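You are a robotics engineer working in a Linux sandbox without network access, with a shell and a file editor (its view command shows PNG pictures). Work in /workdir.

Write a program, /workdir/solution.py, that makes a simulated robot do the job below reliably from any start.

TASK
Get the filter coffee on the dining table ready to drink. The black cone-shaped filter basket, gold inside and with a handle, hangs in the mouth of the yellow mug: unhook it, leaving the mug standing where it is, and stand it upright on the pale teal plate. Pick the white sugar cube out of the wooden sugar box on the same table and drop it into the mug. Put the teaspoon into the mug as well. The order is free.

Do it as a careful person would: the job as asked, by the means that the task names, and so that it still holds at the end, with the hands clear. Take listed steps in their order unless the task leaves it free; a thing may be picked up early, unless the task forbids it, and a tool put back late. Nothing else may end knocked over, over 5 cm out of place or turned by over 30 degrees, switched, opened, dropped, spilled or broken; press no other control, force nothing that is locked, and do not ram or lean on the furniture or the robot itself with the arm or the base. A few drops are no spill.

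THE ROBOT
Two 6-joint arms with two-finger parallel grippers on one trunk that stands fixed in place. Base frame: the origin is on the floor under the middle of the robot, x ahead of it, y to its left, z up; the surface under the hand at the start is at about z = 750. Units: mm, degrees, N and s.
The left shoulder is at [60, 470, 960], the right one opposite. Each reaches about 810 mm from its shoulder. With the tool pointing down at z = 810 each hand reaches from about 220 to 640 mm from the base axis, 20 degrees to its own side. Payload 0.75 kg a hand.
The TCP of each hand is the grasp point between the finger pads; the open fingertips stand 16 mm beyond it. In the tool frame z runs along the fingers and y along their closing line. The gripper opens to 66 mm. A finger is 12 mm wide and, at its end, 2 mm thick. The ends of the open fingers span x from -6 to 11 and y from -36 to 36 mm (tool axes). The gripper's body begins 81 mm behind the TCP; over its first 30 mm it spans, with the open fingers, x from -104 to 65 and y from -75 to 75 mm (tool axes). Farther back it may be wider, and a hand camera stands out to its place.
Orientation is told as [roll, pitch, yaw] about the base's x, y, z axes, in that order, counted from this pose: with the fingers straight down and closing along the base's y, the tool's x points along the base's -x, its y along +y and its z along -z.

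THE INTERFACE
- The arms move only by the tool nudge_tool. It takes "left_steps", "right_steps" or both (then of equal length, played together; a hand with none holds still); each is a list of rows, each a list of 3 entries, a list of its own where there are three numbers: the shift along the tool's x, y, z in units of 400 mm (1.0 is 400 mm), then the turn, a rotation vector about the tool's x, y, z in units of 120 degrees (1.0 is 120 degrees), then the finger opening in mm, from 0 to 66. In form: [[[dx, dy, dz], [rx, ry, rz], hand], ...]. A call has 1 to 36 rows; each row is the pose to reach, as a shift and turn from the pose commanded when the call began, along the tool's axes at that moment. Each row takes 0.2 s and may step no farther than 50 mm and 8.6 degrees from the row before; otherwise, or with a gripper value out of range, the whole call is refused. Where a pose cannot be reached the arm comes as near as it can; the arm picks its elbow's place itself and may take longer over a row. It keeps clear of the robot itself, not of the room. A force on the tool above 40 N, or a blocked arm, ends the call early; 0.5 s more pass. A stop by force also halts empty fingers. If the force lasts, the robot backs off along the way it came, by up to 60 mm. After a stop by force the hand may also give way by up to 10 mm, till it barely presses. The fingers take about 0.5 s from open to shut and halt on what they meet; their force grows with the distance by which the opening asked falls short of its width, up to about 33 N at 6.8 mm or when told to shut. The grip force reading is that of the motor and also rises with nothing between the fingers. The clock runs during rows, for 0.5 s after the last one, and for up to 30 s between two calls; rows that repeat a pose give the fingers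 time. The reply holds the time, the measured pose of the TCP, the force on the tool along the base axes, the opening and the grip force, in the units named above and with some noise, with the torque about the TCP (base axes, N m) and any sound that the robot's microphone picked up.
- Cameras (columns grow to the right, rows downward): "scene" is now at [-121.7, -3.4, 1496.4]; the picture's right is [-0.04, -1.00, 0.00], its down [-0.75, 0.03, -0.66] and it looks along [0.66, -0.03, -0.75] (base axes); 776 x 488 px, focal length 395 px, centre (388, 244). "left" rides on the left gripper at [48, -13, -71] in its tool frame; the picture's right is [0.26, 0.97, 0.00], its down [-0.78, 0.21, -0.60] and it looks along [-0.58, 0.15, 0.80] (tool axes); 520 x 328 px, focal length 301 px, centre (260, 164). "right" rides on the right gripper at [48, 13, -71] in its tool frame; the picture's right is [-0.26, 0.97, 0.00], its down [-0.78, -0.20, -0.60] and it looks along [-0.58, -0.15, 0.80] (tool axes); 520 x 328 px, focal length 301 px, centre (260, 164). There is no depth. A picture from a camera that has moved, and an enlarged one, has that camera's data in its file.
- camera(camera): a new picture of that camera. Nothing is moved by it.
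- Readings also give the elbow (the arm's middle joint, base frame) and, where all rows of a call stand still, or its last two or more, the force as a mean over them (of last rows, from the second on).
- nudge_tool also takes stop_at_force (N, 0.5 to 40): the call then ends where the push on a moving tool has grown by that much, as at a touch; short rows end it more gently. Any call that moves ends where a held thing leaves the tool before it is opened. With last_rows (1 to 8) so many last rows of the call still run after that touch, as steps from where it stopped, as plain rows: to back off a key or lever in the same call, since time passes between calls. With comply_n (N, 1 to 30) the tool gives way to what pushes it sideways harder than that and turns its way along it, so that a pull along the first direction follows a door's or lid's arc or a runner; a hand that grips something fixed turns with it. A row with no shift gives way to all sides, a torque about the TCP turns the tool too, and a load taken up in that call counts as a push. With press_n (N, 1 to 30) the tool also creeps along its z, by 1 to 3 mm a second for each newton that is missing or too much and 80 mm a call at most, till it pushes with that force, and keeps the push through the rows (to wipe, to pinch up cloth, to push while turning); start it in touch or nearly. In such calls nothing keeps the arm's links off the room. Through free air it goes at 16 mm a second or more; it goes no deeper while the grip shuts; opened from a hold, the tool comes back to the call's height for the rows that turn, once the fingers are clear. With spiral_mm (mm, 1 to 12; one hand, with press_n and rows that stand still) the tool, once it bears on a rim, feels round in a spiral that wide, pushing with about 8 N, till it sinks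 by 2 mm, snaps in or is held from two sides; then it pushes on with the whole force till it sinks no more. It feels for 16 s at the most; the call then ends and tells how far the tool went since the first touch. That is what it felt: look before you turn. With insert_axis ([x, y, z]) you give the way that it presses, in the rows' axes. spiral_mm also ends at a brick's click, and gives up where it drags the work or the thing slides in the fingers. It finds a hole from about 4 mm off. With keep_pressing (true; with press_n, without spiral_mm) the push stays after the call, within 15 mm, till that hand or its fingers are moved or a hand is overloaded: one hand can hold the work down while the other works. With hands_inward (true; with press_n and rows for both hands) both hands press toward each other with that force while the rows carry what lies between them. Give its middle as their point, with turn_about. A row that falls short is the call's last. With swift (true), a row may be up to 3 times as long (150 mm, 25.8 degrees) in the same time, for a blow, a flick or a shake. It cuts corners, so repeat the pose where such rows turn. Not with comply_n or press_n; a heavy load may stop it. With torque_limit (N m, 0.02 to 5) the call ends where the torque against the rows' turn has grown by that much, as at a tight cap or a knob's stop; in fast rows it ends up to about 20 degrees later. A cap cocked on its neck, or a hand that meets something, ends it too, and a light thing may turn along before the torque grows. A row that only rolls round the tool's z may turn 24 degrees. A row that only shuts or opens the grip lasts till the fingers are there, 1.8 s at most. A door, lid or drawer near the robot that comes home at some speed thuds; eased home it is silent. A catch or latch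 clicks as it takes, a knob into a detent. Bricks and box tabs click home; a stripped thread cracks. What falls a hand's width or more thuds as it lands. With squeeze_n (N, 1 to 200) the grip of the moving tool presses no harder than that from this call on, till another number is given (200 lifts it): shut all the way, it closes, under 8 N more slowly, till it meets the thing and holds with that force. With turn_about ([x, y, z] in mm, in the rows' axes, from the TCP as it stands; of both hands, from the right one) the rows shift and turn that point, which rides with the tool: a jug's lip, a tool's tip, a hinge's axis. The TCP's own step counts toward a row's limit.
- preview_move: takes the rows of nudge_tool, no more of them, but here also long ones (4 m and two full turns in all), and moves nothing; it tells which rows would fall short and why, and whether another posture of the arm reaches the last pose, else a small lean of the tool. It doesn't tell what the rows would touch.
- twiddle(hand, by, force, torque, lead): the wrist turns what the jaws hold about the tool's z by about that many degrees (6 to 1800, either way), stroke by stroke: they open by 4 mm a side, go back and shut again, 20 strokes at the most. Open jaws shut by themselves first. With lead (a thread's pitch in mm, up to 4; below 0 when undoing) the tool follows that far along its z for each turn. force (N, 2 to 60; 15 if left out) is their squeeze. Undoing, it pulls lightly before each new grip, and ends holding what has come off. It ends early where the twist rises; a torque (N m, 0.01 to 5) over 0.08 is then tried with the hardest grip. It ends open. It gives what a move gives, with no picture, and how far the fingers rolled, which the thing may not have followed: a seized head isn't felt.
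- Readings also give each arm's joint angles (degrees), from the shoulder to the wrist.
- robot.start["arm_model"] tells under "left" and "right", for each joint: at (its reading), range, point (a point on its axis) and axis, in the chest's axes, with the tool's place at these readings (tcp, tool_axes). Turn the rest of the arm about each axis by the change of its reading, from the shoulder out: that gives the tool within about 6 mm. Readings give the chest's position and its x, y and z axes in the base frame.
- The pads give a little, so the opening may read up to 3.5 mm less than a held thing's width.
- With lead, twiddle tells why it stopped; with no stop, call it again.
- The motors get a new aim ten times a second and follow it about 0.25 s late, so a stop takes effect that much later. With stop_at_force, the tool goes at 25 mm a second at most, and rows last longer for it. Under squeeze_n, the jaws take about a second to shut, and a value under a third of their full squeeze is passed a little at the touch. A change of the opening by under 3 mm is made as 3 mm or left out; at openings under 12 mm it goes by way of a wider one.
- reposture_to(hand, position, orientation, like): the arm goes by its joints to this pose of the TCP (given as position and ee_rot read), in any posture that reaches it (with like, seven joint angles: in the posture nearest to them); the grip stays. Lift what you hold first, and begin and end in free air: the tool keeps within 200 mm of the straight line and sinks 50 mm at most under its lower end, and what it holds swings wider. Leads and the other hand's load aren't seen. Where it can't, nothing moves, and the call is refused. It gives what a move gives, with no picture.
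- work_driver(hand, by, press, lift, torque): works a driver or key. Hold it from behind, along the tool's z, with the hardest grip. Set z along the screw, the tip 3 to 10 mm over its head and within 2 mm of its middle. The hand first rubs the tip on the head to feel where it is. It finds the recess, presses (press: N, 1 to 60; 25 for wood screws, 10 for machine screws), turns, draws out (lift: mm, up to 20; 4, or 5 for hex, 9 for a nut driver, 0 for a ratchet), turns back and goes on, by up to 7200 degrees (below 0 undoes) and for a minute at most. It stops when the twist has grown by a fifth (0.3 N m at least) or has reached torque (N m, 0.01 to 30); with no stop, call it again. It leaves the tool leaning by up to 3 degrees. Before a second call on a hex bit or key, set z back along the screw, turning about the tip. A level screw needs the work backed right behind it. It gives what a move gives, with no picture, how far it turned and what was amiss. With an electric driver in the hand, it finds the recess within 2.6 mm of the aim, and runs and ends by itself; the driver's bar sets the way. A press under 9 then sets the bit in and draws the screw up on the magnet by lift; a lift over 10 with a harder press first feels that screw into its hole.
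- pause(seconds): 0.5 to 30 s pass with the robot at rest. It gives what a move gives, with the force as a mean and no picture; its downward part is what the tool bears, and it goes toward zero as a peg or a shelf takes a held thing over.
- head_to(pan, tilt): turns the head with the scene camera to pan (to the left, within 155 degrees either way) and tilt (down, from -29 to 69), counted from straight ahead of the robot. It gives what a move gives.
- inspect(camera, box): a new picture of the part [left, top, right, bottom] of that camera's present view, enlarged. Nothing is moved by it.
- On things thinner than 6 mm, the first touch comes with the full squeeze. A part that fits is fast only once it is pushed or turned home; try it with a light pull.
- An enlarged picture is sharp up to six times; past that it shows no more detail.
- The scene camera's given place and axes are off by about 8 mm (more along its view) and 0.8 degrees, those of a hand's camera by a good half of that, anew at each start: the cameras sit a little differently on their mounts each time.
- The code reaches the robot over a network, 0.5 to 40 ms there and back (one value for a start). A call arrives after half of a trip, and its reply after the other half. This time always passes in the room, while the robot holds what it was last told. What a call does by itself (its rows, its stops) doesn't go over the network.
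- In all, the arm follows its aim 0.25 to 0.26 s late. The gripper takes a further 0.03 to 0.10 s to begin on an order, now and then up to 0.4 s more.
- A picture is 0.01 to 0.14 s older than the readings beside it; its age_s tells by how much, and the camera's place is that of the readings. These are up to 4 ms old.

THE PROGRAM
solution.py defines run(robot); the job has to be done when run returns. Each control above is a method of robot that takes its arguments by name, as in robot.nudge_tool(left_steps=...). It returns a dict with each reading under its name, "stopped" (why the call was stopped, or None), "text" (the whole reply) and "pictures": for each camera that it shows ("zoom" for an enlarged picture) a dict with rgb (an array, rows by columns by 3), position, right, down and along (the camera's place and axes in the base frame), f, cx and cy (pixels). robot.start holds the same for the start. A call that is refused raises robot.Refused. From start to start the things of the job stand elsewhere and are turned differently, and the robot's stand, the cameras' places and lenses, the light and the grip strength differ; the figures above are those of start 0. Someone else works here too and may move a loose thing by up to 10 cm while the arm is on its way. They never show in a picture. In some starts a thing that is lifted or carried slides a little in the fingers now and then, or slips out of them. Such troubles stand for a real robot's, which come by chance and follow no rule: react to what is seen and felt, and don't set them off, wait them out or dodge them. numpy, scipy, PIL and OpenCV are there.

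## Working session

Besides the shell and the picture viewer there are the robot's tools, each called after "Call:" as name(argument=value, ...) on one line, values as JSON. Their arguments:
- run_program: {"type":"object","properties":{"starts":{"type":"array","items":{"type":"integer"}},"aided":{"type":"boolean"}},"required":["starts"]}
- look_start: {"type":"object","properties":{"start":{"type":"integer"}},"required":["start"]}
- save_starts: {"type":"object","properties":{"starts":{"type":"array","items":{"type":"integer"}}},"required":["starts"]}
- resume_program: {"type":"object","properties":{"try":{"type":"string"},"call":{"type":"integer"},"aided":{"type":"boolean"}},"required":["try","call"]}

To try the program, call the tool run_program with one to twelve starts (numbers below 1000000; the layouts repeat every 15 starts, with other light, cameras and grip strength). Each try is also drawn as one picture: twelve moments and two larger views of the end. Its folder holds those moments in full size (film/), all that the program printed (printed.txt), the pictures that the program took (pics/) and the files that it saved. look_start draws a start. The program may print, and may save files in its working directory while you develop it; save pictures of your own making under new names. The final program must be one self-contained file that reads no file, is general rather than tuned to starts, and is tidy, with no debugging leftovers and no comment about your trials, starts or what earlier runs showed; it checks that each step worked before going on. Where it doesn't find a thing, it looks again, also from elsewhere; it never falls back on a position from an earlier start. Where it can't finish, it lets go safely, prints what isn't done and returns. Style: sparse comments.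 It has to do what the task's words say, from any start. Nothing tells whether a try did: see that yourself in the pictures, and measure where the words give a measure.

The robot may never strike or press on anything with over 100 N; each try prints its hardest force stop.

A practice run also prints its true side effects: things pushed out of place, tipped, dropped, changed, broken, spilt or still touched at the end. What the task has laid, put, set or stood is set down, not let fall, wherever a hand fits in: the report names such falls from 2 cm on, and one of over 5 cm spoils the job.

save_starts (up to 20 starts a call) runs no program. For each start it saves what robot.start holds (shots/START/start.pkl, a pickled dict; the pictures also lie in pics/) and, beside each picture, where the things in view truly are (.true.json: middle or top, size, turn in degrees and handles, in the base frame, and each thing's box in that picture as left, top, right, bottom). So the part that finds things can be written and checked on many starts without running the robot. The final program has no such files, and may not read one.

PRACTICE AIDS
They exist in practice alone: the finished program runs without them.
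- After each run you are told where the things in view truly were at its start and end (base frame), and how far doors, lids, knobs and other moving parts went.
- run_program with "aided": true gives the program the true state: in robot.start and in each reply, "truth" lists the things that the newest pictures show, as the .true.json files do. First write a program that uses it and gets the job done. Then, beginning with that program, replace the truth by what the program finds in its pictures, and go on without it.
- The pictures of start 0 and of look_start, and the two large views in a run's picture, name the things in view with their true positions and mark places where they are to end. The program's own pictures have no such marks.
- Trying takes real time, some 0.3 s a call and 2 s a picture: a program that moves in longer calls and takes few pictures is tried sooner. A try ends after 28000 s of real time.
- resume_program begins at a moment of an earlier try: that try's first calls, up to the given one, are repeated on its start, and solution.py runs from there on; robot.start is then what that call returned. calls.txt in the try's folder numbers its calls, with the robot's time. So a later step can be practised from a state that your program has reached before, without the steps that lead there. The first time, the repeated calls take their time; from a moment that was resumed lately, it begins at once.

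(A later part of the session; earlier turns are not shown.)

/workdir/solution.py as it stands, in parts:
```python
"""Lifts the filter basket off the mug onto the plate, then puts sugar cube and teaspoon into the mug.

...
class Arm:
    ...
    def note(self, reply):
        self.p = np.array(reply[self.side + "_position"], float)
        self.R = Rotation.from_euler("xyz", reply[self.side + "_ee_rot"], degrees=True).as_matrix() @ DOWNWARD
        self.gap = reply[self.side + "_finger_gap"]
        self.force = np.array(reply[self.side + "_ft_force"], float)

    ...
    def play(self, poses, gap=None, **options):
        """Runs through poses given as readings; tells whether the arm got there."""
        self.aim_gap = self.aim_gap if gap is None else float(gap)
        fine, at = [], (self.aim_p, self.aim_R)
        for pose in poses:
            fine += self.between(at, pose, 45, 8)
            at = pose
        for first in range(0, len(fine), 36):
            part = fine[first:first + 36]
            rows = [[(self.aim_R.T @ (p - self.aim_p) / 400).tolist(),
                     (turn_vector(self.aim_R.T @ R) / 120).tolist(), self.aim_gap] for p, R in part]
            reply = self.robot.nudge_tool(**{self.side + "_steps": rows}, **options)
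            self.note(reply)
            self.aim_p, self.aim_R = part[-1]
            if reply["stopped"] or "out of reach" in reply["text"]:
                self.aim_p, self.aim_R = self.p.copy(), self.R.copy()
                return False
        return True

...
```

```bash
cd /workdir; mkdir -p w/old; cp w/p1_math.py w/p2_arm.py w/dev.py w/e1.py w/old/
cat > w/p1_math.py <<'E'
"""Lifts the filter basket off the mug onto the plate, then puts sugar cube and teaspoon into the mug.

Lengths are in mm, angles in degrees, places in the base frame.
"""
import itertools

import cv2
import numpy as np
from scipy.spatial.transform import Rotation

AHEAD, LEFT, UP = np.eye(3)
TABLE = 750.0
DOWNWARD = np.diag([-1.0, 1.0, -1.0])
TIP = np.array([5.0, 0.0, 16.0])  # middle of the fingertips, from the TCP


def norm(v):
    return np.linalg.norm(v, axis=-1)


def unit(v):
    return v / np.maximum(norm(v), 1e-9)[..., None]


def sin(angle):
    return np.sin(np.radians(angle))


def cos(angle):
    return np.cos(np.radians(angle))


def atan(y, x):
    return np.degrees(np.arctan2(y, x))


def acos(value):
    return np.degrees(np.arccos(np.clip(value, -1, 1)))


def wrap(angle, period=360):
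    return (angle + period / 2) % period - period / 2


def heading(angle):
    return np.stack([cos(angle), sin(angle), np.zeros(np.shape(angle))], -1)


def bearing(v):
    return atan(v[..., 1], v[..., 0])


def turn(axis, angle=1.0):
    vector = np.asarray(angle, float)[..., None] * axis
    return Rotation.from_rotvec(vector.reshape(-1, 3), degrees=True).as_matrix().reshape(vector.shape + (3,))


def turn_vector(R):
    return Rotation.from_matrix(R).as_rotvec(degrees=True)


def leaning(yaw, tilt):
    """Tool axes with the fingers leaning from straight down toward the heading yaw."""
    return turn(UP, yaw) @ turn(-LEFT, tilt) @ DOWNWARD


def combinations(*choices):
    return np.array(list(itertools.product(*choices)), float).T


def line(start, end, step, swing=7.0):
    """Places and axes along the straight way from one pose to another, without the first."""
    (p0, R0), (p1, R1) = start, end
    whole = turn_vector(R1 @ R0.T)
    count = int(max(1, np.ceil(norm(p1 - p0) / step), np.ceil(norm(whole) / swing)))
    share = np.arange(1, count + 1) / count
    return p0 + share[:, None] * (p1 - p0), turn(whole, share) @ R0


class Belief:
    """Joint Gaussian estimate of the places of the things and the errors of arms and cameras."""

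    def __init__(self):
        self.mean, self.cov = np.zeros(0), np.zeros((0, 0))
        self.part, self.spread = {}, {}

    def __getitem__(self, name):
        return self.mean[self.part[name]]

    def add(self, name, spread):
        self.part[name], self.spread[name] = len(self.mean) + np.arange(len(spread)), spread
        self.mean, self.cov = np.pad(self.mean, (0, len(spread))), np.pad(self.cov, (0, len(spread)))
        self.loosen(name, spread)

    def loosen(self, name, spread):
        self.cov[self.part[name], self.part[name]] += np.square(spread)

    def restart(self, name, value):
        part = self.part[name]
        self.mean[part], self.cov[part], self.cov[:, part] = value, 0, 0
        self.loosen(name, self.spread[name])


E
cat > w/p2_arm.py <<'E'
class Arm:
    """Moves the middle of the fingertips to true poses, allowing for wrong readings and joint friction."""

    UPPER, FORE = 305.9, 300.0
    FROM_WRIST = TIP + [0, 0, 200]
    FLANGE = np.array([[0.0, 0, 1], [0, 1, 0], [-1, 0, 0]])

    def __init__(self, robot, side, belief):
        self.robot, self.side, self.belief = robot, side, belief
        self.sign = 1 if side == "left" else -1
        self.shoulder = np.array([60.0, 470.0 * self.sign, 960.0])
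        belief.add(side, [4, 4, 4, 3.5, 3.5, 3.5])  # shift of the tips, offsets of the wrist's joints
        self.note(robot.start)
        self.aim, self.opening = self.read, min(66.0, self.gap)

    def note(self, reply):
        R = Rotation.from_euler("xyz", reply[self.side + "_ee_rot"], degrees=True).as_matrix() @ DOWNWARD
        self.read = reply[self.side + "_position"] + R @ TIP, R
        self.angles = self.joints(*self.read)
        self.gap = reply[self.side + "_finger_gap"]

    def joints(self, tip, R):
        wrist = tip - R @ self.FROM_WRIST - self.shoulder
        stretch, swing = norm(wrist), bearing(wrist)
        lift = 90 - acos(wrist[..., 2] / stretch)
        lift += acos((self.UPPER**2 + stretch**2 - self.FORE**2) / (2 * self.UPPER * stretch))
        elbow = -acos((stretch**2 - self.UPPER**2 - self.FORE**2) / (2 * self.UPPER * self.FORE))
        hand = turn(LEFT, lift + elbow) @ turn(UP, -swing) @ R @ self.FLANGE.T
        return np.stack([swing, lift, elbow, atan(hand[..., 1, 0], -hand[..., 2, 0]), acos(hand[..., 0, 0]),
                         atan(hand[..., 0, 1], hand[..., 0, 2])], -1)

    def forward(self, angles):
        swing, lift, elbow, twist, bend, roll = np.moveaxis(angles, -1, 0)
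        upper = turn(UP, swing) @ turn(-LEFT, lift)
        fore = upper @ turn(-LEFT, elbow)
        R = fore @ turn(AHEAD, twist) @ turn(LEFT, bend) @ turn(AHEAD, roll) @ self.FLANGE
        return self.shoulder + self.UPPER * upper[..., 0] + self.FORE * fore[..., 0] + R @ self.FROM_WRIST, R

    def pose(self, angles=None, error=None):
        """True place of the fingertips and true tool axes at these readings of the joints."""
        angles = self.angles if angles is None else angles
        error = self.belief[self.side] if error is None else error
        return self.forward(angles)[0] + error[:3], self.forward(angles + np.r_[0, 0, 0, error[3:]])[1]

    def solve(self, tip, R):
        """Readings of the joints at a true pose."""
        read = R
        for _ in range(3):
            angles = self.joints(tip - self.belief[self.side][:3], read)
            read = R @ self.pose(angles)[1].swapaxes(-1, -2) @ read
        return self.joints(tip - self.belief[self.side][:3], read)

    @staticmethod
    def slack(angles):
        """How far the joints are inside their useful ranges; negative outside."""
        swing, lift, elbow, twist, bend, roll = np.moveaxis(angles, -1, 0)
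        return np.min([150 - abs(swing), 125 - lift, -14 - elbow, 148 + elbow, 105 - abs(twist), bend - 12,
                       120 - bend, 168 - abs(roll)], 0)

    def friction(self, angles):
        """Least angles by which the command must lead each joint to move it back, and on."""
        lever = (self.UPPER * cos(angles[1]) + self.FORE * cos(angles[1] + angles[2])) / 560
        return (np.array([-0.08, -0.1, -0.4, -0.25, -0.3, -0.25]),
                np.array([0.08, 0.3 + 1.6 * lever**2, 0.3, 0.25, 0.15, 0.25]))

    def command(self, poses, **options):
        """Runs through poses as they are given; tells whether the arm ran to the end."""
        stations = [self.aim] + list(poses)
        fine = [pose for a, b in zip(stations, stations[1:]) for pose in zip(*line(a, b, 44, 8))]
        for first in range(0, len(fine), 36):
            part, (tip0, R0) = fine[first:first + 36], self.aim
            rows = [[((R0.T @ (tip - R @ TIP - tip0) + TIP) / 400).tolist(), (turn_vector(R0.T @ R) / 120).tolist(),
                     self.opening] for tip, R in part]
            reply = self.robot.nudge_tool(**{self.side + "_steps": rows}, **options)
            before, self.aim = self.read[0], part[-1]
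            self.note(reply)
            self.belief.loosen(self.side, np.sqrt(norm(self.read[0] - before) / 100) * np.repeat([0.8, 0.15], 3))
            if reply["stopped"] or "out of reach" in reply["text"]:
                self.aim = self.read
                return False
        return True

    def follow(self, path):
        """Runs through rows of joint angles, leading each joint by its friction."""
        lead, at, rows = self.joints(*self.aim) - self.angles, self.angles, []
        for angles in path:
            back, on = self.friction(angles)
            step = angles - at
            lead = np.where(step > 0.07, np.maximum(lead, on), np.where(step < -0.07, np.minimum(lead, back), lead))
            if norm(angles[:3] - self.angles[:3]) > 25:
                lead = np.clip(lead, back, on)
            rows.append(angles + lead)
            at = angles
        return self.command(zip(*self.forward(np.array(rows))))

    def glide(self, *stations, step=20):
        """Goes through true poses in straight lines."""
        stations = (self.pose(),) + stations
        return self.follow(np.concatenate([self.solve(*line(a, b, step)) for a, b in zip(stations, stations[1:])]))

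    def shift(self, by, step=12):
        tip, R = self.pose()
        return self.glide((tip + by, R), step=step)

    def steer(self, tip, R, within=1.5, step=15):
        """Goes to a pose in a straight line and corrects what is missing; fails if the way is blocked."""
        for _ in range(4):
            miss = norm(tip - self.pose()[0])
            if miss < within:
                break
            if not self.glide((tip, R), step=step):
                return False
            if norm(tip - self.pose()[0]) > max(7, 0.7 * miss):
                return False
        return True

    def touch_down(self, tip, R, depth, step=2.5):
        """Sinks toward a place in short steps, to that depth beyond it, until something holds the hand up."""
        stalls = 0
        while stalls < 2 and (height := self.pose()[0][2]) > tip[2] - depth:
            if not self.glide((np.r_[tip[:2], height - step], R)):
                break
            stalls = stalls + 1 if height - self.pose()[0][2] < 0.35 * step else 0
        return stalls == 2

    def grip(self, opening):
        self.opening = float(opening)
        self.command([self.aim] * 2)
        return self.gap


E
cat > w/p3_things.py <<'E'
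def cylinder_distance(points, radius, top):
    return solid_distance(norm(points[..., :2]) - radius, points[..., 2] - top)


def solid_distance(beside, above):
    return np.where((beside > 0) & (above > 0), np.hypot(beside, above), np.maximum(beside, above))


class Thing:
    """A thing with a known shape, whose x, y and heading are kept in the belief."""

    def __init__(self, name, belief):
        self.name, self.belief = name, belief
        self.foot, self.known = TABLE, False
        belief.add(name, [40, 40, 20])

    def frame(self, place=None):
        x, y, yaw = self.belief[self.name] if place is None else place
        return np.array([x, y, self.foot]), turn(UP, yaw)

    @property
    def origin(self):
        return self.frame()[0]

    def distance(self, points):
        origin, R = self.frame()
        return self.own_distance((points - origin) @ R)


class Basket(Thing):
    HEIGHT, RIM, FOOT, SLOPE = 80.5, 58.2, 42.2, 12

    def own_distance(self, points):
        return cylinder_distance(points, 92, self.HEIGHT)


class Mug(Thing):
    HEIGHT, RADIUS = 92, 37.5

    def own_distance(self, points):
        return np.minimum(cylinder_distance(points, self.RADIUS, self.HEIGHT), cylinder_distance(points, 74, 78))


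class Plate(Thing):
    WELL, RADIUS = 6, 95

    def own_distance(self, points):
        return cylinder_distance(points, self.RADIUS, 16)


class Box(Thing):
    FLOOR, HEIGHT = 6, 54
    OUTER, INNER = np.array([85, 54.5]), np.array([80, 48.6])

    def own_distance(self, points):
        beside = np.maximum((abs(points[..., :2]) - self.OUTER).max(-1), (self.INNER - abs(points[..., :2])).min(-1))
        return solid_distance(beside, points[..., 2] - self.HEIGHT)


class Cube(Thing):
    pass


class Spoon(Thing):
    LENGTH = 131


E
cat > w/p4_stub.py <<'E'
class World:
    def __init__(self, robot):
        self.robot=robot; self.belief=b=Belief()
        self.arms=[Arm(robot,s,b) for s in('left','right')]
        self.basket,self.mug,self.plate,self.box,self.cube,self.spoon=self.things=[c(n,b) for c,n in((Basket,'filter basket'),(Mug,'yellow mug'),(Plate,'teal plate'),(Box,'wooden sugar box'),(Cube,'sugar cube'),(Spoon,'teaspoon'))]
        self.scene=robot.start['pictures']['scene']
    def turn_head(self,pan,tilt):
        self.robot.head_to(pan=pan,tilt=tilt); self.scene=self.robot.camera(camera='scene')['pictures']['scene']
        self.robot.tag('table'); self.zoom(np.array([[x,y,z] for x,y,z in((230,-400,750),(230,420,750),(760,420,800),(700,0,930))]))
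    def zoom(self,P):
        c=self.scene; q=(P-c['position'])@np.c_[c['right'],c['down'],c['along']]; uv=[c['cx'],c['cy']]+c['f']*q[:,:2]/q[:,2:]
        lo,hi=np.maximum(uv.min(0),0),np.minimum(uv.max(0),[776,488])
        return self.robot.inspect(camera='scene',box=[int(v) for v in(*lo,*hi)])
    def set(self,t):
        T=self.robot.truth
        if t.name not in T:
            if t is not self.box: return False
            r=dict(centre=np.array(T['sugar cube']['centre'])+[15,0,0],yaw=0,foot_top_z=[750],tilt=0)
        else: r=T[t.name]
        c=np.array(r['centre'][:2],float)
        if t in(self.basket,self.mug): c-=14*heading(r['yaw'])[:2]
        self.belief.restart(t.name,[*c,r['yaw'] if t in(self.box,self.cube,self.spoon) else 0]); t.foot=r['foot_top_z'][0]; t.known=True
        return not(t is self.basket and r['tilt']>25)
    def find(self,t):
        if not self.set(t): return False
        r={self.cube:60}.get(t,150); self.robot.tag('find '+t.name)
        self.zoom(t.origin+combinations((-r,r),(-r,r),(0,90 if t in(self.basket,self.mug) else 0)).T)
        return self.set(t)
    def check(self,t): return self.find(t)
    def look(self,arm,t):
        self.robot.tag('look '+t.name); self.robot.camera(camera=arm.side)
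        return self.set(t)
    def clearance(self,points,ignore=()):
        room=[solid_distance(points[...,0]-180,points[...,2]-835)]
        room+=[t.distance(points) for t in(self.basket,self.mug,self.plate,self.box) if t.known and t not in ignore]
        return np.min(room,0)


E
cat > w/p5_job.py <<'E'
def hand_shape(gap):
    """Points on the fingers' outer ridges, the camera and the gripper's body, from the fingertips."""
    depth, side, ridge = combinations(np.arange(0, 90, 7), (-1, 1), (0, 1))
    fingers = np.c_[np.where(ridge, 5 + 0.21 * depth, -4.5 - 0.37 * depth),
                    side * (gap / 2 + 2.5 + 0.42 * depth), -depth]
    camera = combinations((40, 56), (-22, 0, 22), (-87,)).T
    body = combinations((-109, -55, 0, 30, 60), (-75, -38, 0, 38, 75), (-97, -135)).T
    return np.r_[fingers, camera, body]


class Job:
    BASKET_GAP, CUBE_GAP, SPOON_GAP = 44, 32, 36
    SPOON_HOLD = 104  # from the end of the bowl to the fingers
    TRIES = 4

    def __init__(self, robot):
        self.world = World(robot)
        self.arms = self.world.arms
        self.oriented = set()
        self.undone = ["basket onto the plate", "sugar cube into the mug", "teaspoon into the mug"]

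    def room(self, tips, R, gap, ignore=(), load=np.zeros((0, 3))):
        """Least distance of the hand and its load from the table and the things, for each pose."""
        shape = np.r_[hand_shape(gap), load]
        points = tips[..., None, :] + shape @ R.swapaxes(-1, -2)
        over_table = points[..., 2] - TABLE + np.maximum(0, 30 - norm(shape * [1, 0, 1]))
        return np.minimum(over_table, self.world.clearance(points, ignore)).min(-1)

    def risk(self, arm, tips, R, gap, ignore=()):
        """Near 0 for poses with room to spare, over 1 for those out of reach or in collision."""
        return np.exp(-arm.slack(arm.solve(tips, R)) / 5) + np.exp(-self.room(tips, R, gap, ignore) / 5)

    def travel(self, arm, tip, R, load=np.zeros((0, 3)), step=35):
        """Swings the joints to a pose, on an arc high enough to clear the things."""
        goal = arm.solve(tip, R)
        share = np.linspace(0, 1, 200)[:, None]
        for hump in range(0, 36, 5):
            path = arm.angles + share * (goal - arm.angles) + [0, hump, 0, 0, 0, 0] * np.sin(np.pi * share)
            tips, axes = arm.pose(path)
            room = self.room(tips[::4], axes[::4], arm.gap, load=load)
            if room.min() > min(40, room[0] - 2, room[-1] - 2):
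                break
        pace = np.maximum(norm(np.diff(tips, axis=0)) / step,
                          norm(turn_vector(axes[1:] @ axes[:-1].swapaxes(1, 2))) / 7).cumsum()
        count = int(np.ceil(pace[-1])) + 2
        marks = pace[-1] * np.interp(np.arange(1, count + 1), [0, 2, count - 2, count], [0, 1, count - 3, count - 2])
        return arm.follow(path[1:][np.minimum(np.searchsorted(pace, marks / max(1, count - 2)), len(pace) - 1)])

    def withdraw(self, arm):
        """Lifts the hand until it is clear of everything."""
        for _ in range(5):
            tip, R = arm.pose()
            if self.room(tip, R, arm.gap) > 35 and tip[2] > TABLE + 90:
                break
            ways = np.array([UP, unit(UP - R[:, 2]), -R[:, 2]]) * 45
            within_reach = arm.slack(arm.solve(tip + ways, np.array([R] * 3))) > -3
            arm.shift(ways[within_reach.argmax() if within_reach.any() else 2])

    def park(self, arm):
        self.withdraw(arm)
        tip = np.array([330, 400 * arm.sign, 1080.0])
        if norm(arm.pose()[0] - tip) > 30:
            arm.opening = 66.0
            self.travel(arm, tip, leaning(0, 0), step=42)

    def overlook(self, arm, spot):
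        """Holds the hand so that its camera sees a spot on the table from above."""
        way = (spot - arm.shoulder) * [1, 1, 0]
        tip = arm.shoulder * [1, 1, 0] + unit(way) * np.clip(norm(way) - 130, 260, 490) + UP * (TABLE + 250)
        arm.opening = 66.0
        self.travel(arm, tip, leaning(bearing(way), 0))

    def take_up(self, arm):
        """Clears the other arm away and lets this one find its errors."""
        self.park(self.arms[arm is self.arms[0]])
        if arm not in self.oriented:
            self.overlook(arm, self.world.mug.origin)
            if self.world.look(arm, self.world.mug):
                self.oriented.add(arm)

    def close_in(self, arm, thing, tip, R, gap, standoffs):
        """Comes in along the fingers, steering by the hand's camera; gives the pose to grasp at, or None."""
        origin, axes = thing.frame()
        offset, grasp = (tip - origin) @ axes, axes.T @ R
        self.take_up(arm)
        arm.opening = float(gap)
        if not self.travel(arm, tip - standoffs[0] * R[:, 2], R):
            return None
        for standoff in standoffs[1:]:
            if not self.world.look(arm, thing):
                return None
            origin, axes = thing.frame()
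            if norm(origin + axes @ offset - tip) > 30 or norm(turn_vector(axes @ grasp @ R.T)) > 15:
                return None
            tip, R = origin + axes @ offset, axes @ grasp
            if not arm.steer(tip - standoff * R[:, 2], R, within=1.5 + standoff / 12):
                return None
        return tip, R

    def rim_pinches(self):
        """Ways to pinch the basket's wall, in its own frame: fingertips, tool axes, tilt and kind of hold."""
        tilt, side, azimuth = combinations(range(15, 56, 5), (-1, 1), range(0, 360, 10))
        outward, along = heading(azimuth), heading(azimuth + 90 * side)
        down = -UP * cos(Basket.SLOPE) - outward * sin(Basket.SLOPE)
        z = down * cos(tilt)[:, None] + along * sin(tilt)[:, None]
        x = down * sin(tilt)[:, None] - along * cos(tilt)[:, None]
        tips = outward * Basket.RIM + UP * Basket.HEIGHT + down * 10 + z * (11 / cos(tilt))[:, None]
        return tips, np.stack([x, np.cross(z, x), z], -1), tilt, tilt * side

    def pinch_risks(self, arm, origin, axes):
        tips, R, _, _ = self.rim_pinches()
        tips, R = origin + tips @ axes.T, axes @ R
        ignore = (self.world.basket,)
        return tips, R, np.max([self.risk(arm, tips + shift, R, self.BASKET_GAP, ignore)
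                                for shift in (0, UP * 40, -85 * R[..., 2])], 0)

    def carry_basket(self, arm, kind):
        """Carries the pinched basket to above the plate; gives the pose to set it down at, or None."""
        plate, kinds = self.world.plate, self.rim_pinches()[3]
        tips, axes, risks = self.pinch_risks(arm, plate.origin + UP * Plate.WELL, np.eye(3))
        start = arm.pose()
        costs = risks + norm(turn_vector(axes @ start[1].T)) / 400 + 10 * (kinds != kind)
        for i in np.argsort(costs)[:12]:
            over = np.r_[tips[i][:2], start[0][2]], axes[i]
            if costs[i] < 1.5 and arm.slack(arm.solve(*line(start, over, 20))).min() > 0:
                return (tips[i], axes[i]) if arm.glide(over, (tips[i] + UP * 30, axes[i]), step=22) else None
        return None

    def move_basket(self):
        world, basket, plate = self.world, self.world.basket, self.world.plate
        _, _, tilts, kinds = self.rim_pinches()
        plans = []
        for arm in self.arms:
            tips, axes, risks = self.pinch_risks(arm, *basket.frame())
            at_plate = self.pinch_risks(arm, plate.origin + UP * Plate.WELL, np.eye(3))[2]
            risks = np.maximum(risks, [at_plate[kinds == kind].min() for kind in kinds])
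            i = np.argmin(risks + tilts / 150)
            plans.append((risks[i], arm, tips[i], axes[i], kinds[i]))
        risk, arm, tip, R, kind = min(plans, key=lambda plan: plan[0])
        print("basket plan", arm.side, risk, kind, tip, arm.solve(tip, R))  # DEV
        if risk > 1:
            return
        if self.close_in(arm, basket, tip, R, self.BASKET_GAP, (85, 45, 0, 0)) and 1.5 < arm.grip(0) < 9:
            basket.known = False
            arm.shift(UP * 40, step=8)
            for _ in range(self.TRIES):
                aimed_at = plate.origin
                goal = arm.gap > 1.5 and self.carry_basket(arm, kind)
                if not goal:
                    break
                if not world.check(plate) or norm(plate.origin - aimed_at) < 15:
                    arm.steer(goal[0] + UP * 10, goal[1], within=4, step=8)
                    arm.touch_down(*goal, depth=15)
                    break
        arm.grip(self.BASKET_GAP)
        arm.shift(-60 * arm.pose()[1][:, 2])
        self.park(arm)

    def basket_on_plate(self):
        basket, plate = self.world.basket, self.world.plate
        return basket.known and basket.foot < TABLE + 20 and norm((basket.origin - plate.origin)[:2]) < 35

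    def place_basket(self):
        for attempt in range(self.TRIES + 1):
            if not (self.world.find(self.world.plate) and self.world.find(self.world.basket)):
                return False
            if self.basket_on_plate() or attempt == self.TRIES:
                return self.basket_on_plate()
            self.move_basket()

    def over_mug(self, arm, plan, holding, load):
        """Brings the load above the mug, following the mug if it has moved; gives the pose to let go at."""
        for _ in range(self.TRIES):
            aimed_at = self.world.mug.origin
            risk, tip, R, above = plan()
            print("mug plan", arm.side, risk, tip, arm.solve(tip, R))  # DEV
            if risk > 1 or not self.travel(arm, above, R, load, step=28) or arm.gap < holding:
                return None
            if self.world.check(self.world.mug) and norm(self.world.mug.origin - aimed_at) < 10:
                shift = self.world.mug.origin - aimed_at
                return (tip + shift, R) if arm.steer(above + shift, R, within=5) and arm.gap > holding else None
        return None

    def drop_plan(self, arm):
        mug = self.world.mug.origin
        yaw, tilt = combinations(bearing(mug - arm.shoulder) + np.arange(-40, 41, 10), range(10, 61, 5))
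        R, tip = leaning(yaw, tilt), mug + UP * (Mug.HEIGHT + 5)
        tips = np.tile(tip, (len(R), 1))
        risks = np.maximum(self.risk(arm, tips, R, 30, (self.world.mug,)), self.risk(arm, tips + UP * 45, R, 30))
        i = np.argmin(risks + tilt / 300)
        return risks[i], tip, R[i], tip + UP * 40

    def move_cube(self):
        cube = self.world.cube
        origin, axes = cube.frame()
        yaw, tilt, lean = combinations(bearing(axes[:, 0]) + np.arange(0, 360, 90), range(-24, 53, 4), (-8, -4, 0, 4, 8))
        R = turn(heading(yaw), lean) @ leaning(yaw, tilt)
        tips = np.tile(origin + UP * 4, (len(R), 1))
        plans = []
        for arm in self.arms:
            risks = np.max([self.risk(arm, tips - back * R[..., 2], R, self.CUBE_GAP, (self.world.plate,))
                            for back in (0, 25, 100)], 0)
            i = np.argmin(risks + abs(tilt - 15) / 300 + abs(lean) / 80)
            plans.append((max(risks[i], self.drop_plan(arm)[0]), arm, R[i]))
            print("cube plan", arm.side, risks[i], yaw[i], tilt[i], lean[i], arm.solve(tips[0], R[i]))  # DEV
        risk, arm, R = min(plans, key=lambda plan: plan[0])
        if risk > 1:
            return False
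        dropped = False
        if self.close_in(arm, cube, tips[0], R, self.CUBE_GAP, (100, 55, 22, 0, 0)) and arm.grip(0) > 8:
            arm.shift(-70 * R[:, 2])
            self.withdraw(arm)
            goal = arm.gap > 8 and self.over_mug(arm, lambda: self.drop_plan(arm), 8, np.zeros((0, 3)))
            dropped = bool(goal) and arm.steer(*goal, within=4, step=10) and arm.gap > 8
        arm.grip(30)
        self.park(arm)
        return dropped

    def place_cube(self):
        for _ in range(self.TRIES):
            self.world.find(self.world.box)
            if not (self.world.find(self.world.mug) and self.world.find(self.world.cube)):
                return False
            if self.move_cube():
                return True
        return False

    def dip_plan(self, arm, to_bowl):
        """Best pose to let go of the spoon in the mug, given the spoon's direction in the tool's axes."""
        mug = self.world.mug.origin
        yaw, tilt, roll = combinations(bearing(mug - arm.shoulder) + np.arange(-60, 61, 10), range(20, 81, 4),
                                       range(-180, 180, 15))
        R = leaning(yaw, tilt) @ turn(UP, roll)
        R = R[(R @ to_bowl)[:, 2] < -sin(66)]
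        way = R @ to_bowl
        steep = -way[:, 2:]
        tips = mug + UP * 55 - way * (self.SPOON_HOLD - 39 / steep)
        above = tips - way * (Mug.HEIGHT + 9) / steep
        risks = np.max([self.risk(arm, at, R, self.SPOON_GAP) for at in (tips, above, tips + UP * 45)], 0)
        i = np.argmin(risks + abs(acos(steep[:, 0]) - 14) / 100)
        return risks[i], tips[i], R[i], above[i]

    def move_spoon(self):
        spoon = self.world.spoon
        origin, axes = spoon.frame()
        tip = origin - axes[:, 0] * (self.SPOON_HOLD - Spoon.LENGTH / 2) + UP * 2
        plans = []
        for arm, (flip, tilt) in itertools.product(self.arms, [(180, -28), (180, -16), (180, 0), (0, 36), (0, 20)]):
            R = leaning(bearing(axes[:, 0]) + flip, tilt)
            risk = max(self.risk(arm, tip + shift, R, self.SPOON_GAP) for shift in (0, UP * 60, -90 * R[:, 2]))
            if risk < 1:
                plans.append((max(risk, self.dip_plan(arm, axes[:, 0] @ R)[0]) + len(plans) / 20, arm, R))
                print("spoon plan", arm.side, risk, plans[-1][0], flip, tilt, arm.solve(tip, R))  # DEV
        if not plans:
            return False
        _, arm, R = min(plans, key=lambda plan: plan[0])
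        dipped = False
        goal = self.close_in(arm, spoon, tip, R, self.SPOON_GAP, (90, 45, 18, 9))
        if goal and arm.touch_down(*goal, depth=12) and arm.grip(0) > 3:
            to_bowl = spoon.frame()[1][:, 0] @ arm.pose()[1]
            load = np.outer([50, self.SPOON_HOLD], to_bowl)
            arm.shift(UP * 70)
            self.withdraw(arm)
            goal = arm.gap > 3 and self.over_mug(arm, lambda: self.dip_plan(arm, to_bowl), 3, load)
            dipped = bool(goal) and arm.steer(*goal, within=4, step=10) and arm.gap > 3
        arm.grip(self.SPOON_GAP)
        arm.shift(UP * 45)
        self.park(arm)
        return dipped

    def place_spoon(self):
        for _ in range(self.TRIES):
            if not (self.world.find(self.world.mug) and self.world.find(self.world.spoon)):
                return False
            if self.move_spoon():
                self.world.find(self.world.mug)
                return True
        return False

    def do(self):
        for arm in self.arms:
            self.park(arm)
        self.world.turn_head(0, 50)
        for thing in self.world.things:
            self.world.find(thing)
        for step, name in zip((self.place_basket, self.place_cube, self.place_spoon), list(self.undone)):
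            if step():
                self.undone.remove(name)
            elif step == self.place_basket and self.world.basket.foot > TABLE + 50:
                break


def run(robot):
    job = Job(robot)
    job.do()
    print("Not done: " + ", ".join(job.undone) if job.undone else "Done.")
E
cat > w/dev.py <<'E'


import pickle, time, traceback
np.set_printoptions(precision=1, suppress=True, linewidth=200)
class Log:
    def __init__(s,robot,verbose=True): s._r=robot; s.start=robot.start; s.Refused=robot.Refused; s.log=[('start',{},robot.start,None)]; s.v=verbose; s.truth=None; s.now={}; s._tag=None; s.see(robot.start)
    def tag(s,t): s._tag=t
    def see(s,r):
        if r.get('truth'):
            old=s.truth or {}; s.truth=dict(old)
            for t in r['truth']:
                o=s.now.get(t['name']); s.truth[t['name']]=t
                if o and (np.abs(np.array(o['centre'])-t['centre']).max()>1.5 or abs(o['tilt']-t['tilt'])>1 or abs(o['yaw']-t['yaw'])>2): print('      *',t['name'],t['centre'],'yaw',t['yaw'],'tilt',t['tilt'],t['foot_top_z']); s.now[t['name']]=t
                elif not o: s.now[t['name']]=t
    def __getattr__(s,n):
        f=getattr(s._r,n)
        def g(**kw):
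            r=f(**kw); s.log.append((n,kw,r,s._tag))
            if s.v and n=='nudge_tool':
                for side in('left','right'):
                    if side+'_steps' in kw:
                        R=Rotation.from_euler("xyz", r[side + "_ee_rot"], degrees=True).as_matrix() @ DOWNWARD
                        print('  #%d t%.1f'%(len(s.log)-1,r['time']),side[0],len(kw[side+'_steps']),r[side+'_position']+R@TIP,r[side+'_ee_rot'],'F',r[side+'_ft_force'],'gap',r[side+'_finger_gap'],sys._getframe(2).f_code.co_name,sys._getframe(3).f_code.co_name,sys._getframe(4).f_code.co_name)
            elif n in('camera','inspect'): print('  #%d'%(len(s.log)-1),n,kw['camera'],s._tag)
            s._tag=None
            if 'time' in r:
                t=[x for x in r['text'].split('\n') if not x.startswith(('left_','right_','chest','head','time')) and 'joints allow' not in x]
                if t or r['stopped']: print('  #%d !!'%(len(s.log)-1),r['stopped'],t)
            s.see(r); return r
        return g
    def save(s):
        out=[]
        for n,kw,r,tag in s.log:
            r=dict(r)
            if r.get('pictures'): r['pictures']={k:{**p,'rgb':cv2.imencode('.png',p['rgb'])[1]} for k,p in r['pictures'].items()}
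            out.append((n,kw,r,tag))
        pickle.dump(out,open('log.pkl','wb'))
import sys
_run=run
def run(robot):
    robot=Log(robot)
    try: _run(robot)
    finally: robot.save(); print('cpu',time.process_time())
E
cat w/p1_math.py w/p2_arm.py w/p3_things.py w/p4_stub.py w/p5_job.py w/dev.py > solution.py
cat > w/fake.py <<'E'
# kinematic stand-in to shake out planner bugs
import pickle,json,glob,sys
src=open('/workdir/solution.py').read().split('import pickle, time')[0]; exec(src)
np.set_printoptions(precision=1, suppress=True, linewidth=200)
class Fake:
    def __init__(s,k):
        s.start=pickle.load(open(f'/workdir/shots/{k}/start.pkl','rb')); s.st=dict(s.start)
        s.truth={t['name']:t for t in json.load(open(glob.glob(f'/workdir/shots/{k}/pics/*scene.true.json')[0]))['things']}
        s.n=0; s.rows=0; s.held=None
        m=np.array(s.truth.get('yellow mug',s.truth.get('filter basket'))['centre'])*[1,1,0]
        s.truth.setdefault('yellow mug',dict(centre=m,yaw=0,tilt=0,foot_top_z=[750]))
        s.truth.setdefault('sugar cube',dict(centre=m+[65,170,0],yaw=0,tilt=0,foot_top_z=[756]))
        s.truth.setdefault('teaspoon',dict(centre=m+[-85,-150,0],yaw=90,tilt=0,foot_top_z=[750]))
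    def tag(s,t): pass
    def head_to(s,**k): pass
    def camera(s,camera): return s.start
    def inspect(s,**k): return s.start
    def nudge_tool(s,**k):
        side='left' if 'left_steps' in k else 'right'; rows=k[side+'_steps']; s.n+=1; s.rows+=len(rows)
        p=np.array(s.st[side+'_position']); R=Rotation.from_euler("xyz", s.st[side + "_ee_rot"], degrees=True).as_matrix() @ DOWNWARD
        a=np.zeros(3); A=np.eye(3); assert len(rows)<=36
        for d,r,g in rows:
            B=turn(np.array(r)*120); assert norm(np.array(d)*400-a)<50 and norm(turn_vector(B@A.T))<8.6; a=np.array(d)*400; A=B
        p=p+R@a; R=R@A; tip=p+R@TIP
        if tip[2]<752: p[2]+=752-tip[2]
        if g==0 and not s.held: s.held='b' if tip[2]>800 else 'c'
        if g>0:
            if s.held=='b': s.truth['filter basket']=dict(s.truth['teal plate'],foot_top_z=[756])
            s.held=None
        s.st[side+'_position']=p; s.st[side+'_ee_rot']=Rotation.from_matrix(R@DOWNWARD).as_euler('xyz',degrees=True); s.st[side+'_finger_gap']=max(g,{'b':4,'c':12,None:0}[s.held])
        return dict(s.st,stopped=None,text='')
Arm.friction=lambda s,a:(np.zeros(6),np.zeros(6))
import time
for k in map(int,sys.argv[1:]):
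    t=time.time(); f=Fake(k); print('==',k); run(f); print(f.n,f.rows,round(time.time()-t,1))
E
python w/fake.py 0 6 10 11 7
```

```text
== 0
basket plan left 0.003025376893875422 -15.0 [453.6  23.5 902. ] [-50.9  39.6 -48.8   8.2  63.4 -65. ]
cube plan left 0.015007519133382684 270.0 12.0 0.0 [-31.1  23.2 -44.4 -11.5  63.   63.6]
cube plan right 16.45737993312464 90.0 12.0 0.0 [ 49.9   0.9  -0.    7.8  81.8 -40.6]
mug plan left 0.005486381836792161 [461. -30. 847.] [-51.3  30.8 -44.6  -0.   51.2  -0. ]
spoon plan right 0.036520330790969086 0.036520330790969086 180 -28 [  23.8   49.5 -106.8   53.5   32.3   67.8]
spoon plan right 0.023855171245088052 0.07385517124508806 180 -16 [  29.6   50.3 -102.5   26.5   32.6   97.8]
spoon plan right 0.006409815331264713 0.1464530113764311 180 0 [ 36.8  47.7 -94.3   0.   43.3 126.8]
spoon plan right 0.033766114954077636 0.18376611495407763 0 36 [  21.3   48.4 -108.2   67.8   36.3 -127.5]
spoon plan right 0.02558632448582893 0.22558632448582894 0 20 [  28.9   50.3 -103.    34.4   32.   -89.7]
mug plan right 0.014695098180871637 [476.4 -30.6 866.9] [ 59.8  36.9 -62.2 -55.2  53.1  92.6]
Done.
53 280 0.9
== 6
basket plan right 0.0013381473603663928 -15.0 [420.7 -43.1 902. ] [ 54.7  44.7 -57.8 -14.3  63.3   8.1]
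cube plan left 0.04772610019392626 270.0 16.0 0.0 [-34.1  17.6 -33.7 -14.5  65.4  61. ]
cube plan right 16.45737993312464 90.0 12.0 0.0 [ 47.3   1.   -0.    8.2  82.2 -43.2]
mug plan left 0.007420176733489666 [461. -80. 847.] [-53.9  27.8 -42.4   0.   40.4  -0. ]
spoon plan right 0.031036117564774562 0.031036117564774562 180 -28 [  16.2   51.3 -110.8   53.3   34.2   60.2]
spoon plan right 0.025499052148326422 0.07549905214832642 180 -16 [  22.6   52.8 -107.7   28.6   32.1   88.6]
spoon plan right 0.00832156539134115 0.14809890789953487 180 0 [  30.8   51.2 -101.3   -0.    39.9  120.8]
spoon plan right 0.030458393409992367 0.18045839340999237 0 36 [  13.4   49.9 -111.6   65.3   39.  -133. ]
spoon plan right 0.024687183283898496 0.2246871832838985 0 20 [  21.8   52.8 -108.1   36.5   32.3  -98.9]
mug plan right 0.014484956449047147 [475.9 -84.2 866.9] [ 58.3  39.1 -66.5 -55.   60.8 101.8]
Done.
53 266 0.9
== 10
basket plan right 0.02557791747582395 -35.0 [523.7  10.5 902. ] [ 49.1  34.6 -45.4 -13.3  44.3   1.9]
cube plan left 0.4253371158348649 0.0 28.0 0.0 [-34.3  14.3 -30.2  19.6  52.1 -43.5]
cube plan right 16.45737993312464 90.0 12.0 0.0 [ 44.5   0.9  -0.    8.6  82.5 -46. ]
mug plan left 0.02443397183025881 [561. -30. 847.] [-44.9  23.6 -36.5  -0.   37.1  -0. ]
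spoon plan right 0.021100467925132607 0.038871206401106126 180 -28 [ 18.7  38.4 -82.8  40.2  43.5  79.5]
spoon plan right 0.008718417467056387 0.06741008083837988 180 -16 [ 23.5  38.6 -78.6  20.8  45.4  99.5]
spoon plan right 0.004685544115872382 0.1933453508199062 180 0 [ 29.8  35.6 -70.2  -0.   55.4 119.8]
spoon plan right 0.02721030108978551 0.1772103010897855 0 36 [  16.6   37.7  -84.1   52.3   45.4 -112. ]
spoon plan right 0.00876571273465474 0.218381607969687 0 20 [ 23.   38.7 -79.1  26.6  44.7 -85.3]
mug plan right 0.038872009401615955 [566.9 -44.4 866.8] [ 51.8  30.9 -55.7 -65.9  44.5 107. ]
Done.
53 275 0.8
== 11
basket plan left 0.042117968146250406 20.0 [506.3  25.4 902. ] [-41.6  32.7 -37.2 -12.   65.4  63.6]
cube plan left 0.26531351726072205 0.0 20.0 0.0 [-28.7  16.3 -31.9  11.3  57.2 -33.4]
cube plan right 16.45737993312464 90.0 12.0 0.0 [ 46.9   0.8  -0.    8.2  82.1 -43.6]
mug plan left 0.004331612030889679 [561.  20. 847.] [-39.8  29.1 -45.  -10.8  40.2  18.3]
spoon plan right 0.021286709634186194 0.042728473244095885 180 -28 [ 24.5  35.9 -77.4  38.8  43.   86.8]
spoon plan right 0.00833437899807996 0.07122883984984067 180 -16 [ 28.9  35.3 -71.7  19.2  47.3 106.6]
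spoon plan right 0.004686111658512297 0.29795920276667065 180 0 [ 34.6  31.  -60.9  -0.   60.1 124.6]
spoon plan right 0.027714578703836076 0.17771457870383606 0 36 [  22.6   35.5  -79.3   51.8   43.7 -105.4]
spoon plan right 0.008445525283922537 0.2457416527345927 0 20 [ 28.4  35.4 -72.5  24.8  45.9 -77.9]
mug plan right 0.04272971969126099 [567.7   5.9 866.8] [ 54.3  23.1 -40.2 -59.2  47.6  97.2]
Done.
54 291 0.9
== 7
basket plan left 0.003025376893875422 -15.0 [453.6  23.5 902. ] [-50.9  39.6 -48.8   8.2  63.4 -65. ]
cube plan left 0.015007519133382684 270.0 12.0 0.0 [-31.1  23.2 -44.4 -11.5  63.   63.6]
cube plan right 16.45737993312464 90.0 12.0 0.0 [ 49.9   0.9  -0.    7.8  81.8 -40.6]
mug plan left 0.005486381836792161 [461. -30. 847.] [-51.3  30.8 -44.6  -0.   51.2  -0. ]
spoon plan right 0.036520330790969086 0.036520330790969086 180 -28 [  23.8   49.5 -106.8   53.5   32.3   67.8]
spoon plan right 0.023855171245088052 0.07385517124508806 180 -16 [  29.6   50.3 -102.5   26.5   32.6   97.8]
spoon plan right 0.006409815331264713 0.1464530113764311 180 0 [ 36.8  47.7 -94.3   0.   43.3 126.8]
spoon plan right 0.033766114954077636 0.18376611495407763 0 36 [  21.3   48.4 -108.2   67.8   36.3 -127.5]
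spoon plan right 0.02558632448582893 0.22558632448582894 0 20 [  28.9   50.3 -103.    34.4   32.   -89.7]
mug plan right 0.014695098180871637 [476.4 -30.6 866.9] [ 59.8  36.9 -62.2 -55.2  53.1  92.6]
Done.
53 283 0.8
```

```bash
cd /workdir; python - <<'E'
s=open('w/p5_job.py').read()
a=s.index("        count = int(np.ceil(pace[-1])) + 2"); b=s.index("    def withdraw")
s=s[:a]+'''        phase = np.linspace(0, 2 * np.pi, int(1.2 * pace[-1]) + 3)[1:]
        marks = pace[-1] * (phase - 0.35 * np.sin(phase)) / (2 * np.pi)
        return arm.follow(path[np.searchsorted(pace[:-1], marks) + 1])

'''+s[b:]
a=s.index("    def take_up"); b=s.index("    def close_in")
s=s[:a]+'''    def orient(self, arm):
        """Lets an arm find its errors by looking at things that the scene camera has found."""
        for thing in (self.world.basket, self.world.box, self.world.plate):
            if thing.known:
                self.overlook(arm, thing.origin)
                if self.world.look(arm, thing):
                    break
        self.park(arm)

'''+s[b:]
s=s.replace("        self.take_up(arm)\n","").replace("        self.oriented = set()\n","")
s=s.replace("""            self.world.find(thing)
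        for step""","""            self.world.find(thing)
        for arm in self.arms:
            self.orient(arm)
        for step""")
open('w/p5_job.py','w').write(s)
E
cat w/p1_math.py w/p2_arm.py w/p3_things.py w/p4_stub.py w/p5_job.py w/dev.py > solution.py; python w/fake.py 0 10 | grep -v plan
```

```text
== 0
Done.
55 311 0.8
== 10
Done.
55 325 0.8
```

Call:
run_program(starts=[10,0], aided=true)

```text
start 10: the program ran to its end; ended at 111 s after 100 calls; force stops 0; side effects: none; picture: runs/006_start10/film.png
truly, at the start (base frame, mm): filter basket middle [574.0, -30.0, 882.0], turned 0.0 degrees; teal plate middle [418.0, 157.0, 758.0], turned -87.0 degrees; sugar cube middle [640.0, 140.0, 762.0], turned 0.0 degrees; yellow mug middle [575.0, -30.0, 796.0], turned 0.0 degrees; teaspoon middle [490.0, -180.0, 753.0], turned 90.0 degrees
truly, at the end (base frame, mm): filter basket middle [432.0, 165.0, 796.0], turned 40.0 degrees; teal plate middle [418.0, 157.0, 758.0], turned -87.0 degrees; sugar cube middle [577.0, -12.0, 764.0], turned -23.0 degrees; yellow mug middle [575.0, -30.0, 796.0], turned 0.0 degrees; teaspoon middle [545.0, -29.0, 815.0], turned -5.0 degrees
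4] gap 35.9 follow glide steer
  #83 t84.1 r 1 [ 490.  -221.1  760.1] [0.2, 28.1, -89.6] F [-7.4, -3.5, 4.2] gap 35.9 follow glide steer
  #84 t84.8 r 1 [ 488.3 -217.7  758.8] [-0.2, 28.0, -89.9] F [-13.1, -5.9, 5.8] gap 35.9 follow glide touch_down
  #85 t85.5 r 1 [ 489.6 -215.6  756.6] [-0.3, 28.5, -90.3] F [-12.8, -4.5, 6.3] gap 35.9 follow glide touch_down
  #86 t86.2 r 1 [ 491.1 -216.4  755.5] [0.5, 28.4, -89.7] F [3.0, 2.3, 4.9] gap 35.9 follow glide touch_down
  #87 t87.0 r 1 [ 488.3 -218.8  752.8] [-0.2, 28.1, -89.9] F [-1.7, 0.1, 3.7] gap 35.9 follow glide touch_down
  #88 t87.7 r 1 [ 488.9 -218.9  752.5] [-0.3, 28.0, -89.9] F [-20.0, -7.0, 11.8] gap 34.7 follow glide touch_down
  #89 t88.4 r 1 [ 491.3 -217.8  752.5] [-0.2, 28.6, -90.6] F [-13.4, -6.9, 12.9] gap 34.7 follow glide touch_down
  #90 t89.5 r 2 [ 495.  -217.7  752.4] [0.5, 28.7, -90.6] F [-12.4, -5.7, 10.5] gap 11.3 grip move_spoon place_spoon
      * teaspoon [499.0, -179.0, 754.0] yaw 87.0 tilt 1 [750.0, 758.0]
  #91 t91.2 r 6 [ 491.8 -218.   816.8] [-0.5, 28.5, -90.9] F [-0.4, -1.3, -9.7] gap 11.3 follow glide shift
      * teaspoon [496.0, -178.0, 819.0] yaw 88.0 tilt 2 [814.0, 823.0]
  #92 t92.6 r 4 [ 490.6 -218.3  860.8] [-0.5, 28.5, -90.8] F [-0.6, -1.1, -9.3] gap 11.3 follow glide shift
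      * teaspoon [494.0, -177.0, 863.0] yaw 88.0 tilt 2 [858.0, 867.0]
mug plan right 0.040479677230338657 [545.6 -30.  866.9] [  27.6   26.2  -48.9   68.    56.8 -113.9]
  #93 t100.3 r 36 [519.4 -33.5 970.9] [-19.6, -58.0, 114.0] F [-18.3, -10.9, -0.2] gap 11.3 follow travel over_mug
      * teaspoon [530.0, -37.0, 930.0] yaw -1.0 tilt 89 [864.0, 997.0]
  #94 t101.0 r 1 [519.7 -30.4 970.9] [-24.6, -57.3, 120.0] F [-15.4, -8.9, 1.3] gap 11.3 follow travel over_mug
      * teaspoon [532.0, -33.0, 931.0] yaw 3.0 tilt 90 [864.0, 997.0]
  #95 inspect scene find yellow mug
  #96 t103.8 r 11 [545.2 -27.8 867.6] [-24.4, -57.2, 119.7] F [-20.2, -10.8, 3.4] gap 11.3 follow glide steer
      * teaspoon [559.0, -32.0, 827.0] yaw 2.0 tilt 89 [761.0, 894.0]
  #97 t104.9 r 2 [546.  -27.5 868.1] [-24.7, -57.3, 119.8] F [-10.4, -5.9, 4.5] gap 36.3 grip move_spoon place_spoon
      * teaspoon [545.0, -29.0, 815.0] yaw -5.0 tilt 85 [751.0, 879.0]
  #98 t106.2 r 4 [546.3 -29.4 906.9] [-23.6, -57.2, 119.0] F [-1.3, -0.1, -8.6] gap 36.3 follow glide shift
  #99 t111.4 r 23 [ 330.6 -400.2 1077.6] [0.7, 0.3, 0.2] F [12.9, 3.2, 5.8] gap 65.9 follow travel park
  #100 inspect scene find yellow mug
Done.
cpu 2.033120278

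start 0: the program ran to its end; ended at 103 s after 93 calls; force stops 0; side effects: none; picture: runs/006_start0/film.png
truly, at the start (base frame, mm): filter basket middle [474.0, -30.0, 882.0], turned 0.0 degrees; teal plate middle [328.0, 269.0, 758.0], turned -30.0 degrees; sugar cube middle [540.0, 140.0, 762.0], turned 0.0 degrees; yellow mug middle [475.0, -30.0, 796.0], turned 0.0 degrees; teaspoon middle [390.0, -180.0, 753.0], turned 90.0 degrees; wooden sugar box middle [555.0, 140.0, 777.0], turned 0.0 degrees
truly, at the end (base frame, mm): filter basket middle [336.0, 261.0, 796.0], turned -34.0 degrees; teal plate middle [328.0, 269.0, 758.0], turned -30.0 degrees; sugar cube middle [470.0, -14.0, 762.0], turned -6.0 degrees; yellow mug middle [475.0, -30.0, 796.0], turned 0.0 degrees; teaspoon middle [462.0, -22.0, 809.0], turned -71.0 degrees
8.5, -90.2] F [-9.9, -5.5, 5.7] gap 36.1 follow glide steer
  #76 t76.5 r 1 [ 390.4 -221.5  758.5] [0.1, 28.0, -89.9] F [11.0, 4.3, -8.0] gap 36.1 follow glide steer
  #77 t77.2 r 1 [ 390.8 -215.7  760.8] [0.0, 28.7, -90.5] F [-9.7, -4.5, 5.7] gap 36.1 follow glide touch_down
  #78 t77.9 r 1 [ 390.7 -217.5  758.6] [0.3, 28.1, -89.9] F [-10.8, -5.8, 7.1] gap 36.1 follow glide touch_down
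  #79 t78.7 r 1 [ 390.2 -218.4  756.6] [0.4, 27.9, -89.4] F [-9.8, -5.1, 6.4] gap 36.1 follow glide touch_down
  #80 t79.4 r 1 [ 390.7 -216.5  755.2] [0.1, 28.6, -90.1] F [-7.4, -3.0, 6.7] gap 36.1 follow glide touch_down
  #81 t80.1 r 1 [ 390.8 -217.3  754.3] [-0.2, 28.1, -90.4] F [-11.0, -3.8, 9.0] gap 36.1 follow glide touch_down
  #82 t80.8 r 1 [ 391.4 -217.2  754.4] [0.0, 28.3, -90.6] F [3.2, -1.7, 13.9] gap 36.6 follow glide touch_down
  #83 t81.6 r 1 [ 391.4 -217.1  754.5] [0.2, 28.5, -90.3] F [-0.6, -0.8, 15.5] gap 36.6 follow glide touch_down
  #84 t82.7 r 2 [ 387.5 -216.4  754. ] [-0.2, 28.6, -89.8] F [-7.6, -1.9, 15.8] gap 11.3 grip move_spoon place_spoon
      * teaspoon [392.0, -179.0, 754.0] yaw 89.0 tilt 1 [750.0, 757.0]
  #85 t84.4 r 6 [ 386.3 -219.7  819.5] [-0.7, 28.1, -89.7] F [-3.0, 0.7, -10.0] gap 11.3 follow glide shift
      * teaspoon [391.0, -180.0, 822.0] yaw 90.0 tilt 1 [817.0, 827.0]
  #86 t85.7 r 4 [ 385.6 -220.8  864.4] [-0.7, 28.1, -89.7] F [-1.7, 0.1, -10.6] gap 11.3 follow glide shift
      * teaspoon [390.0, -179.0, 868.0] yaw 90.0 tilt 2 [863.0, 873.0]
mug plan right 0.01396570043155875 [459.4 -15.3 867.2] [ 35.4  36.9 -62.2  55.2  53.2 -92.6]
  #87 t93.1 r 33 [456.5   7.5 972.5] [-0.1, -48.3, 97.8] F [-20.2, -15.8, -2.9] gap 11.3 follow travel over_mug
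      * teaspoon [463.0, 1.0, 938.0] yaw -70.0 tilt 79 [873.0, 1004.0]
  #88 inspect scene find yellow mug
  #89 t95.9 r 11 [458.4 -13.5 868.6] [-0.1, -48.5, 98.0] F [4.4, 2.2, 5.2] gap 11.3 follow glide steer
      * teaspoon [467.0, -23.0, 832.0] yaw -71.0 tilt 78 [766.0, 897.0]
  #90 t97.0 r 2 [458.8 -14.5 866.9] [-0.1, -48.1, 97.9] F [3.0, 1.4, 4.5] gap 36.1 grip move_spoon place_spoon
      * sugar cube [470.0, -14.0, 762.0] yaw -6.0 tilt 0 [756.0, 768.0]
      * teaspoon [462.0, -22.0, 809.0] yaw -71.0 tilt 56 [751.0, 866.0]
  #91 t98.3 r 4 [458.5 -14.8 907.4] [0.6, -47.9, 97.4] F [-2.7, 0.0, -9.1] gap 36.1 follow glide shift
  #92 t102.8 r 20 [ 331.  -400.5 1078.4] [0.5, 0.3, 0.1] F [14.1, 4.1, 5.1] gap 66.0 follow travel park
  #93 inspect scene find yellow mug
Done.
cpu 2.025540384
```

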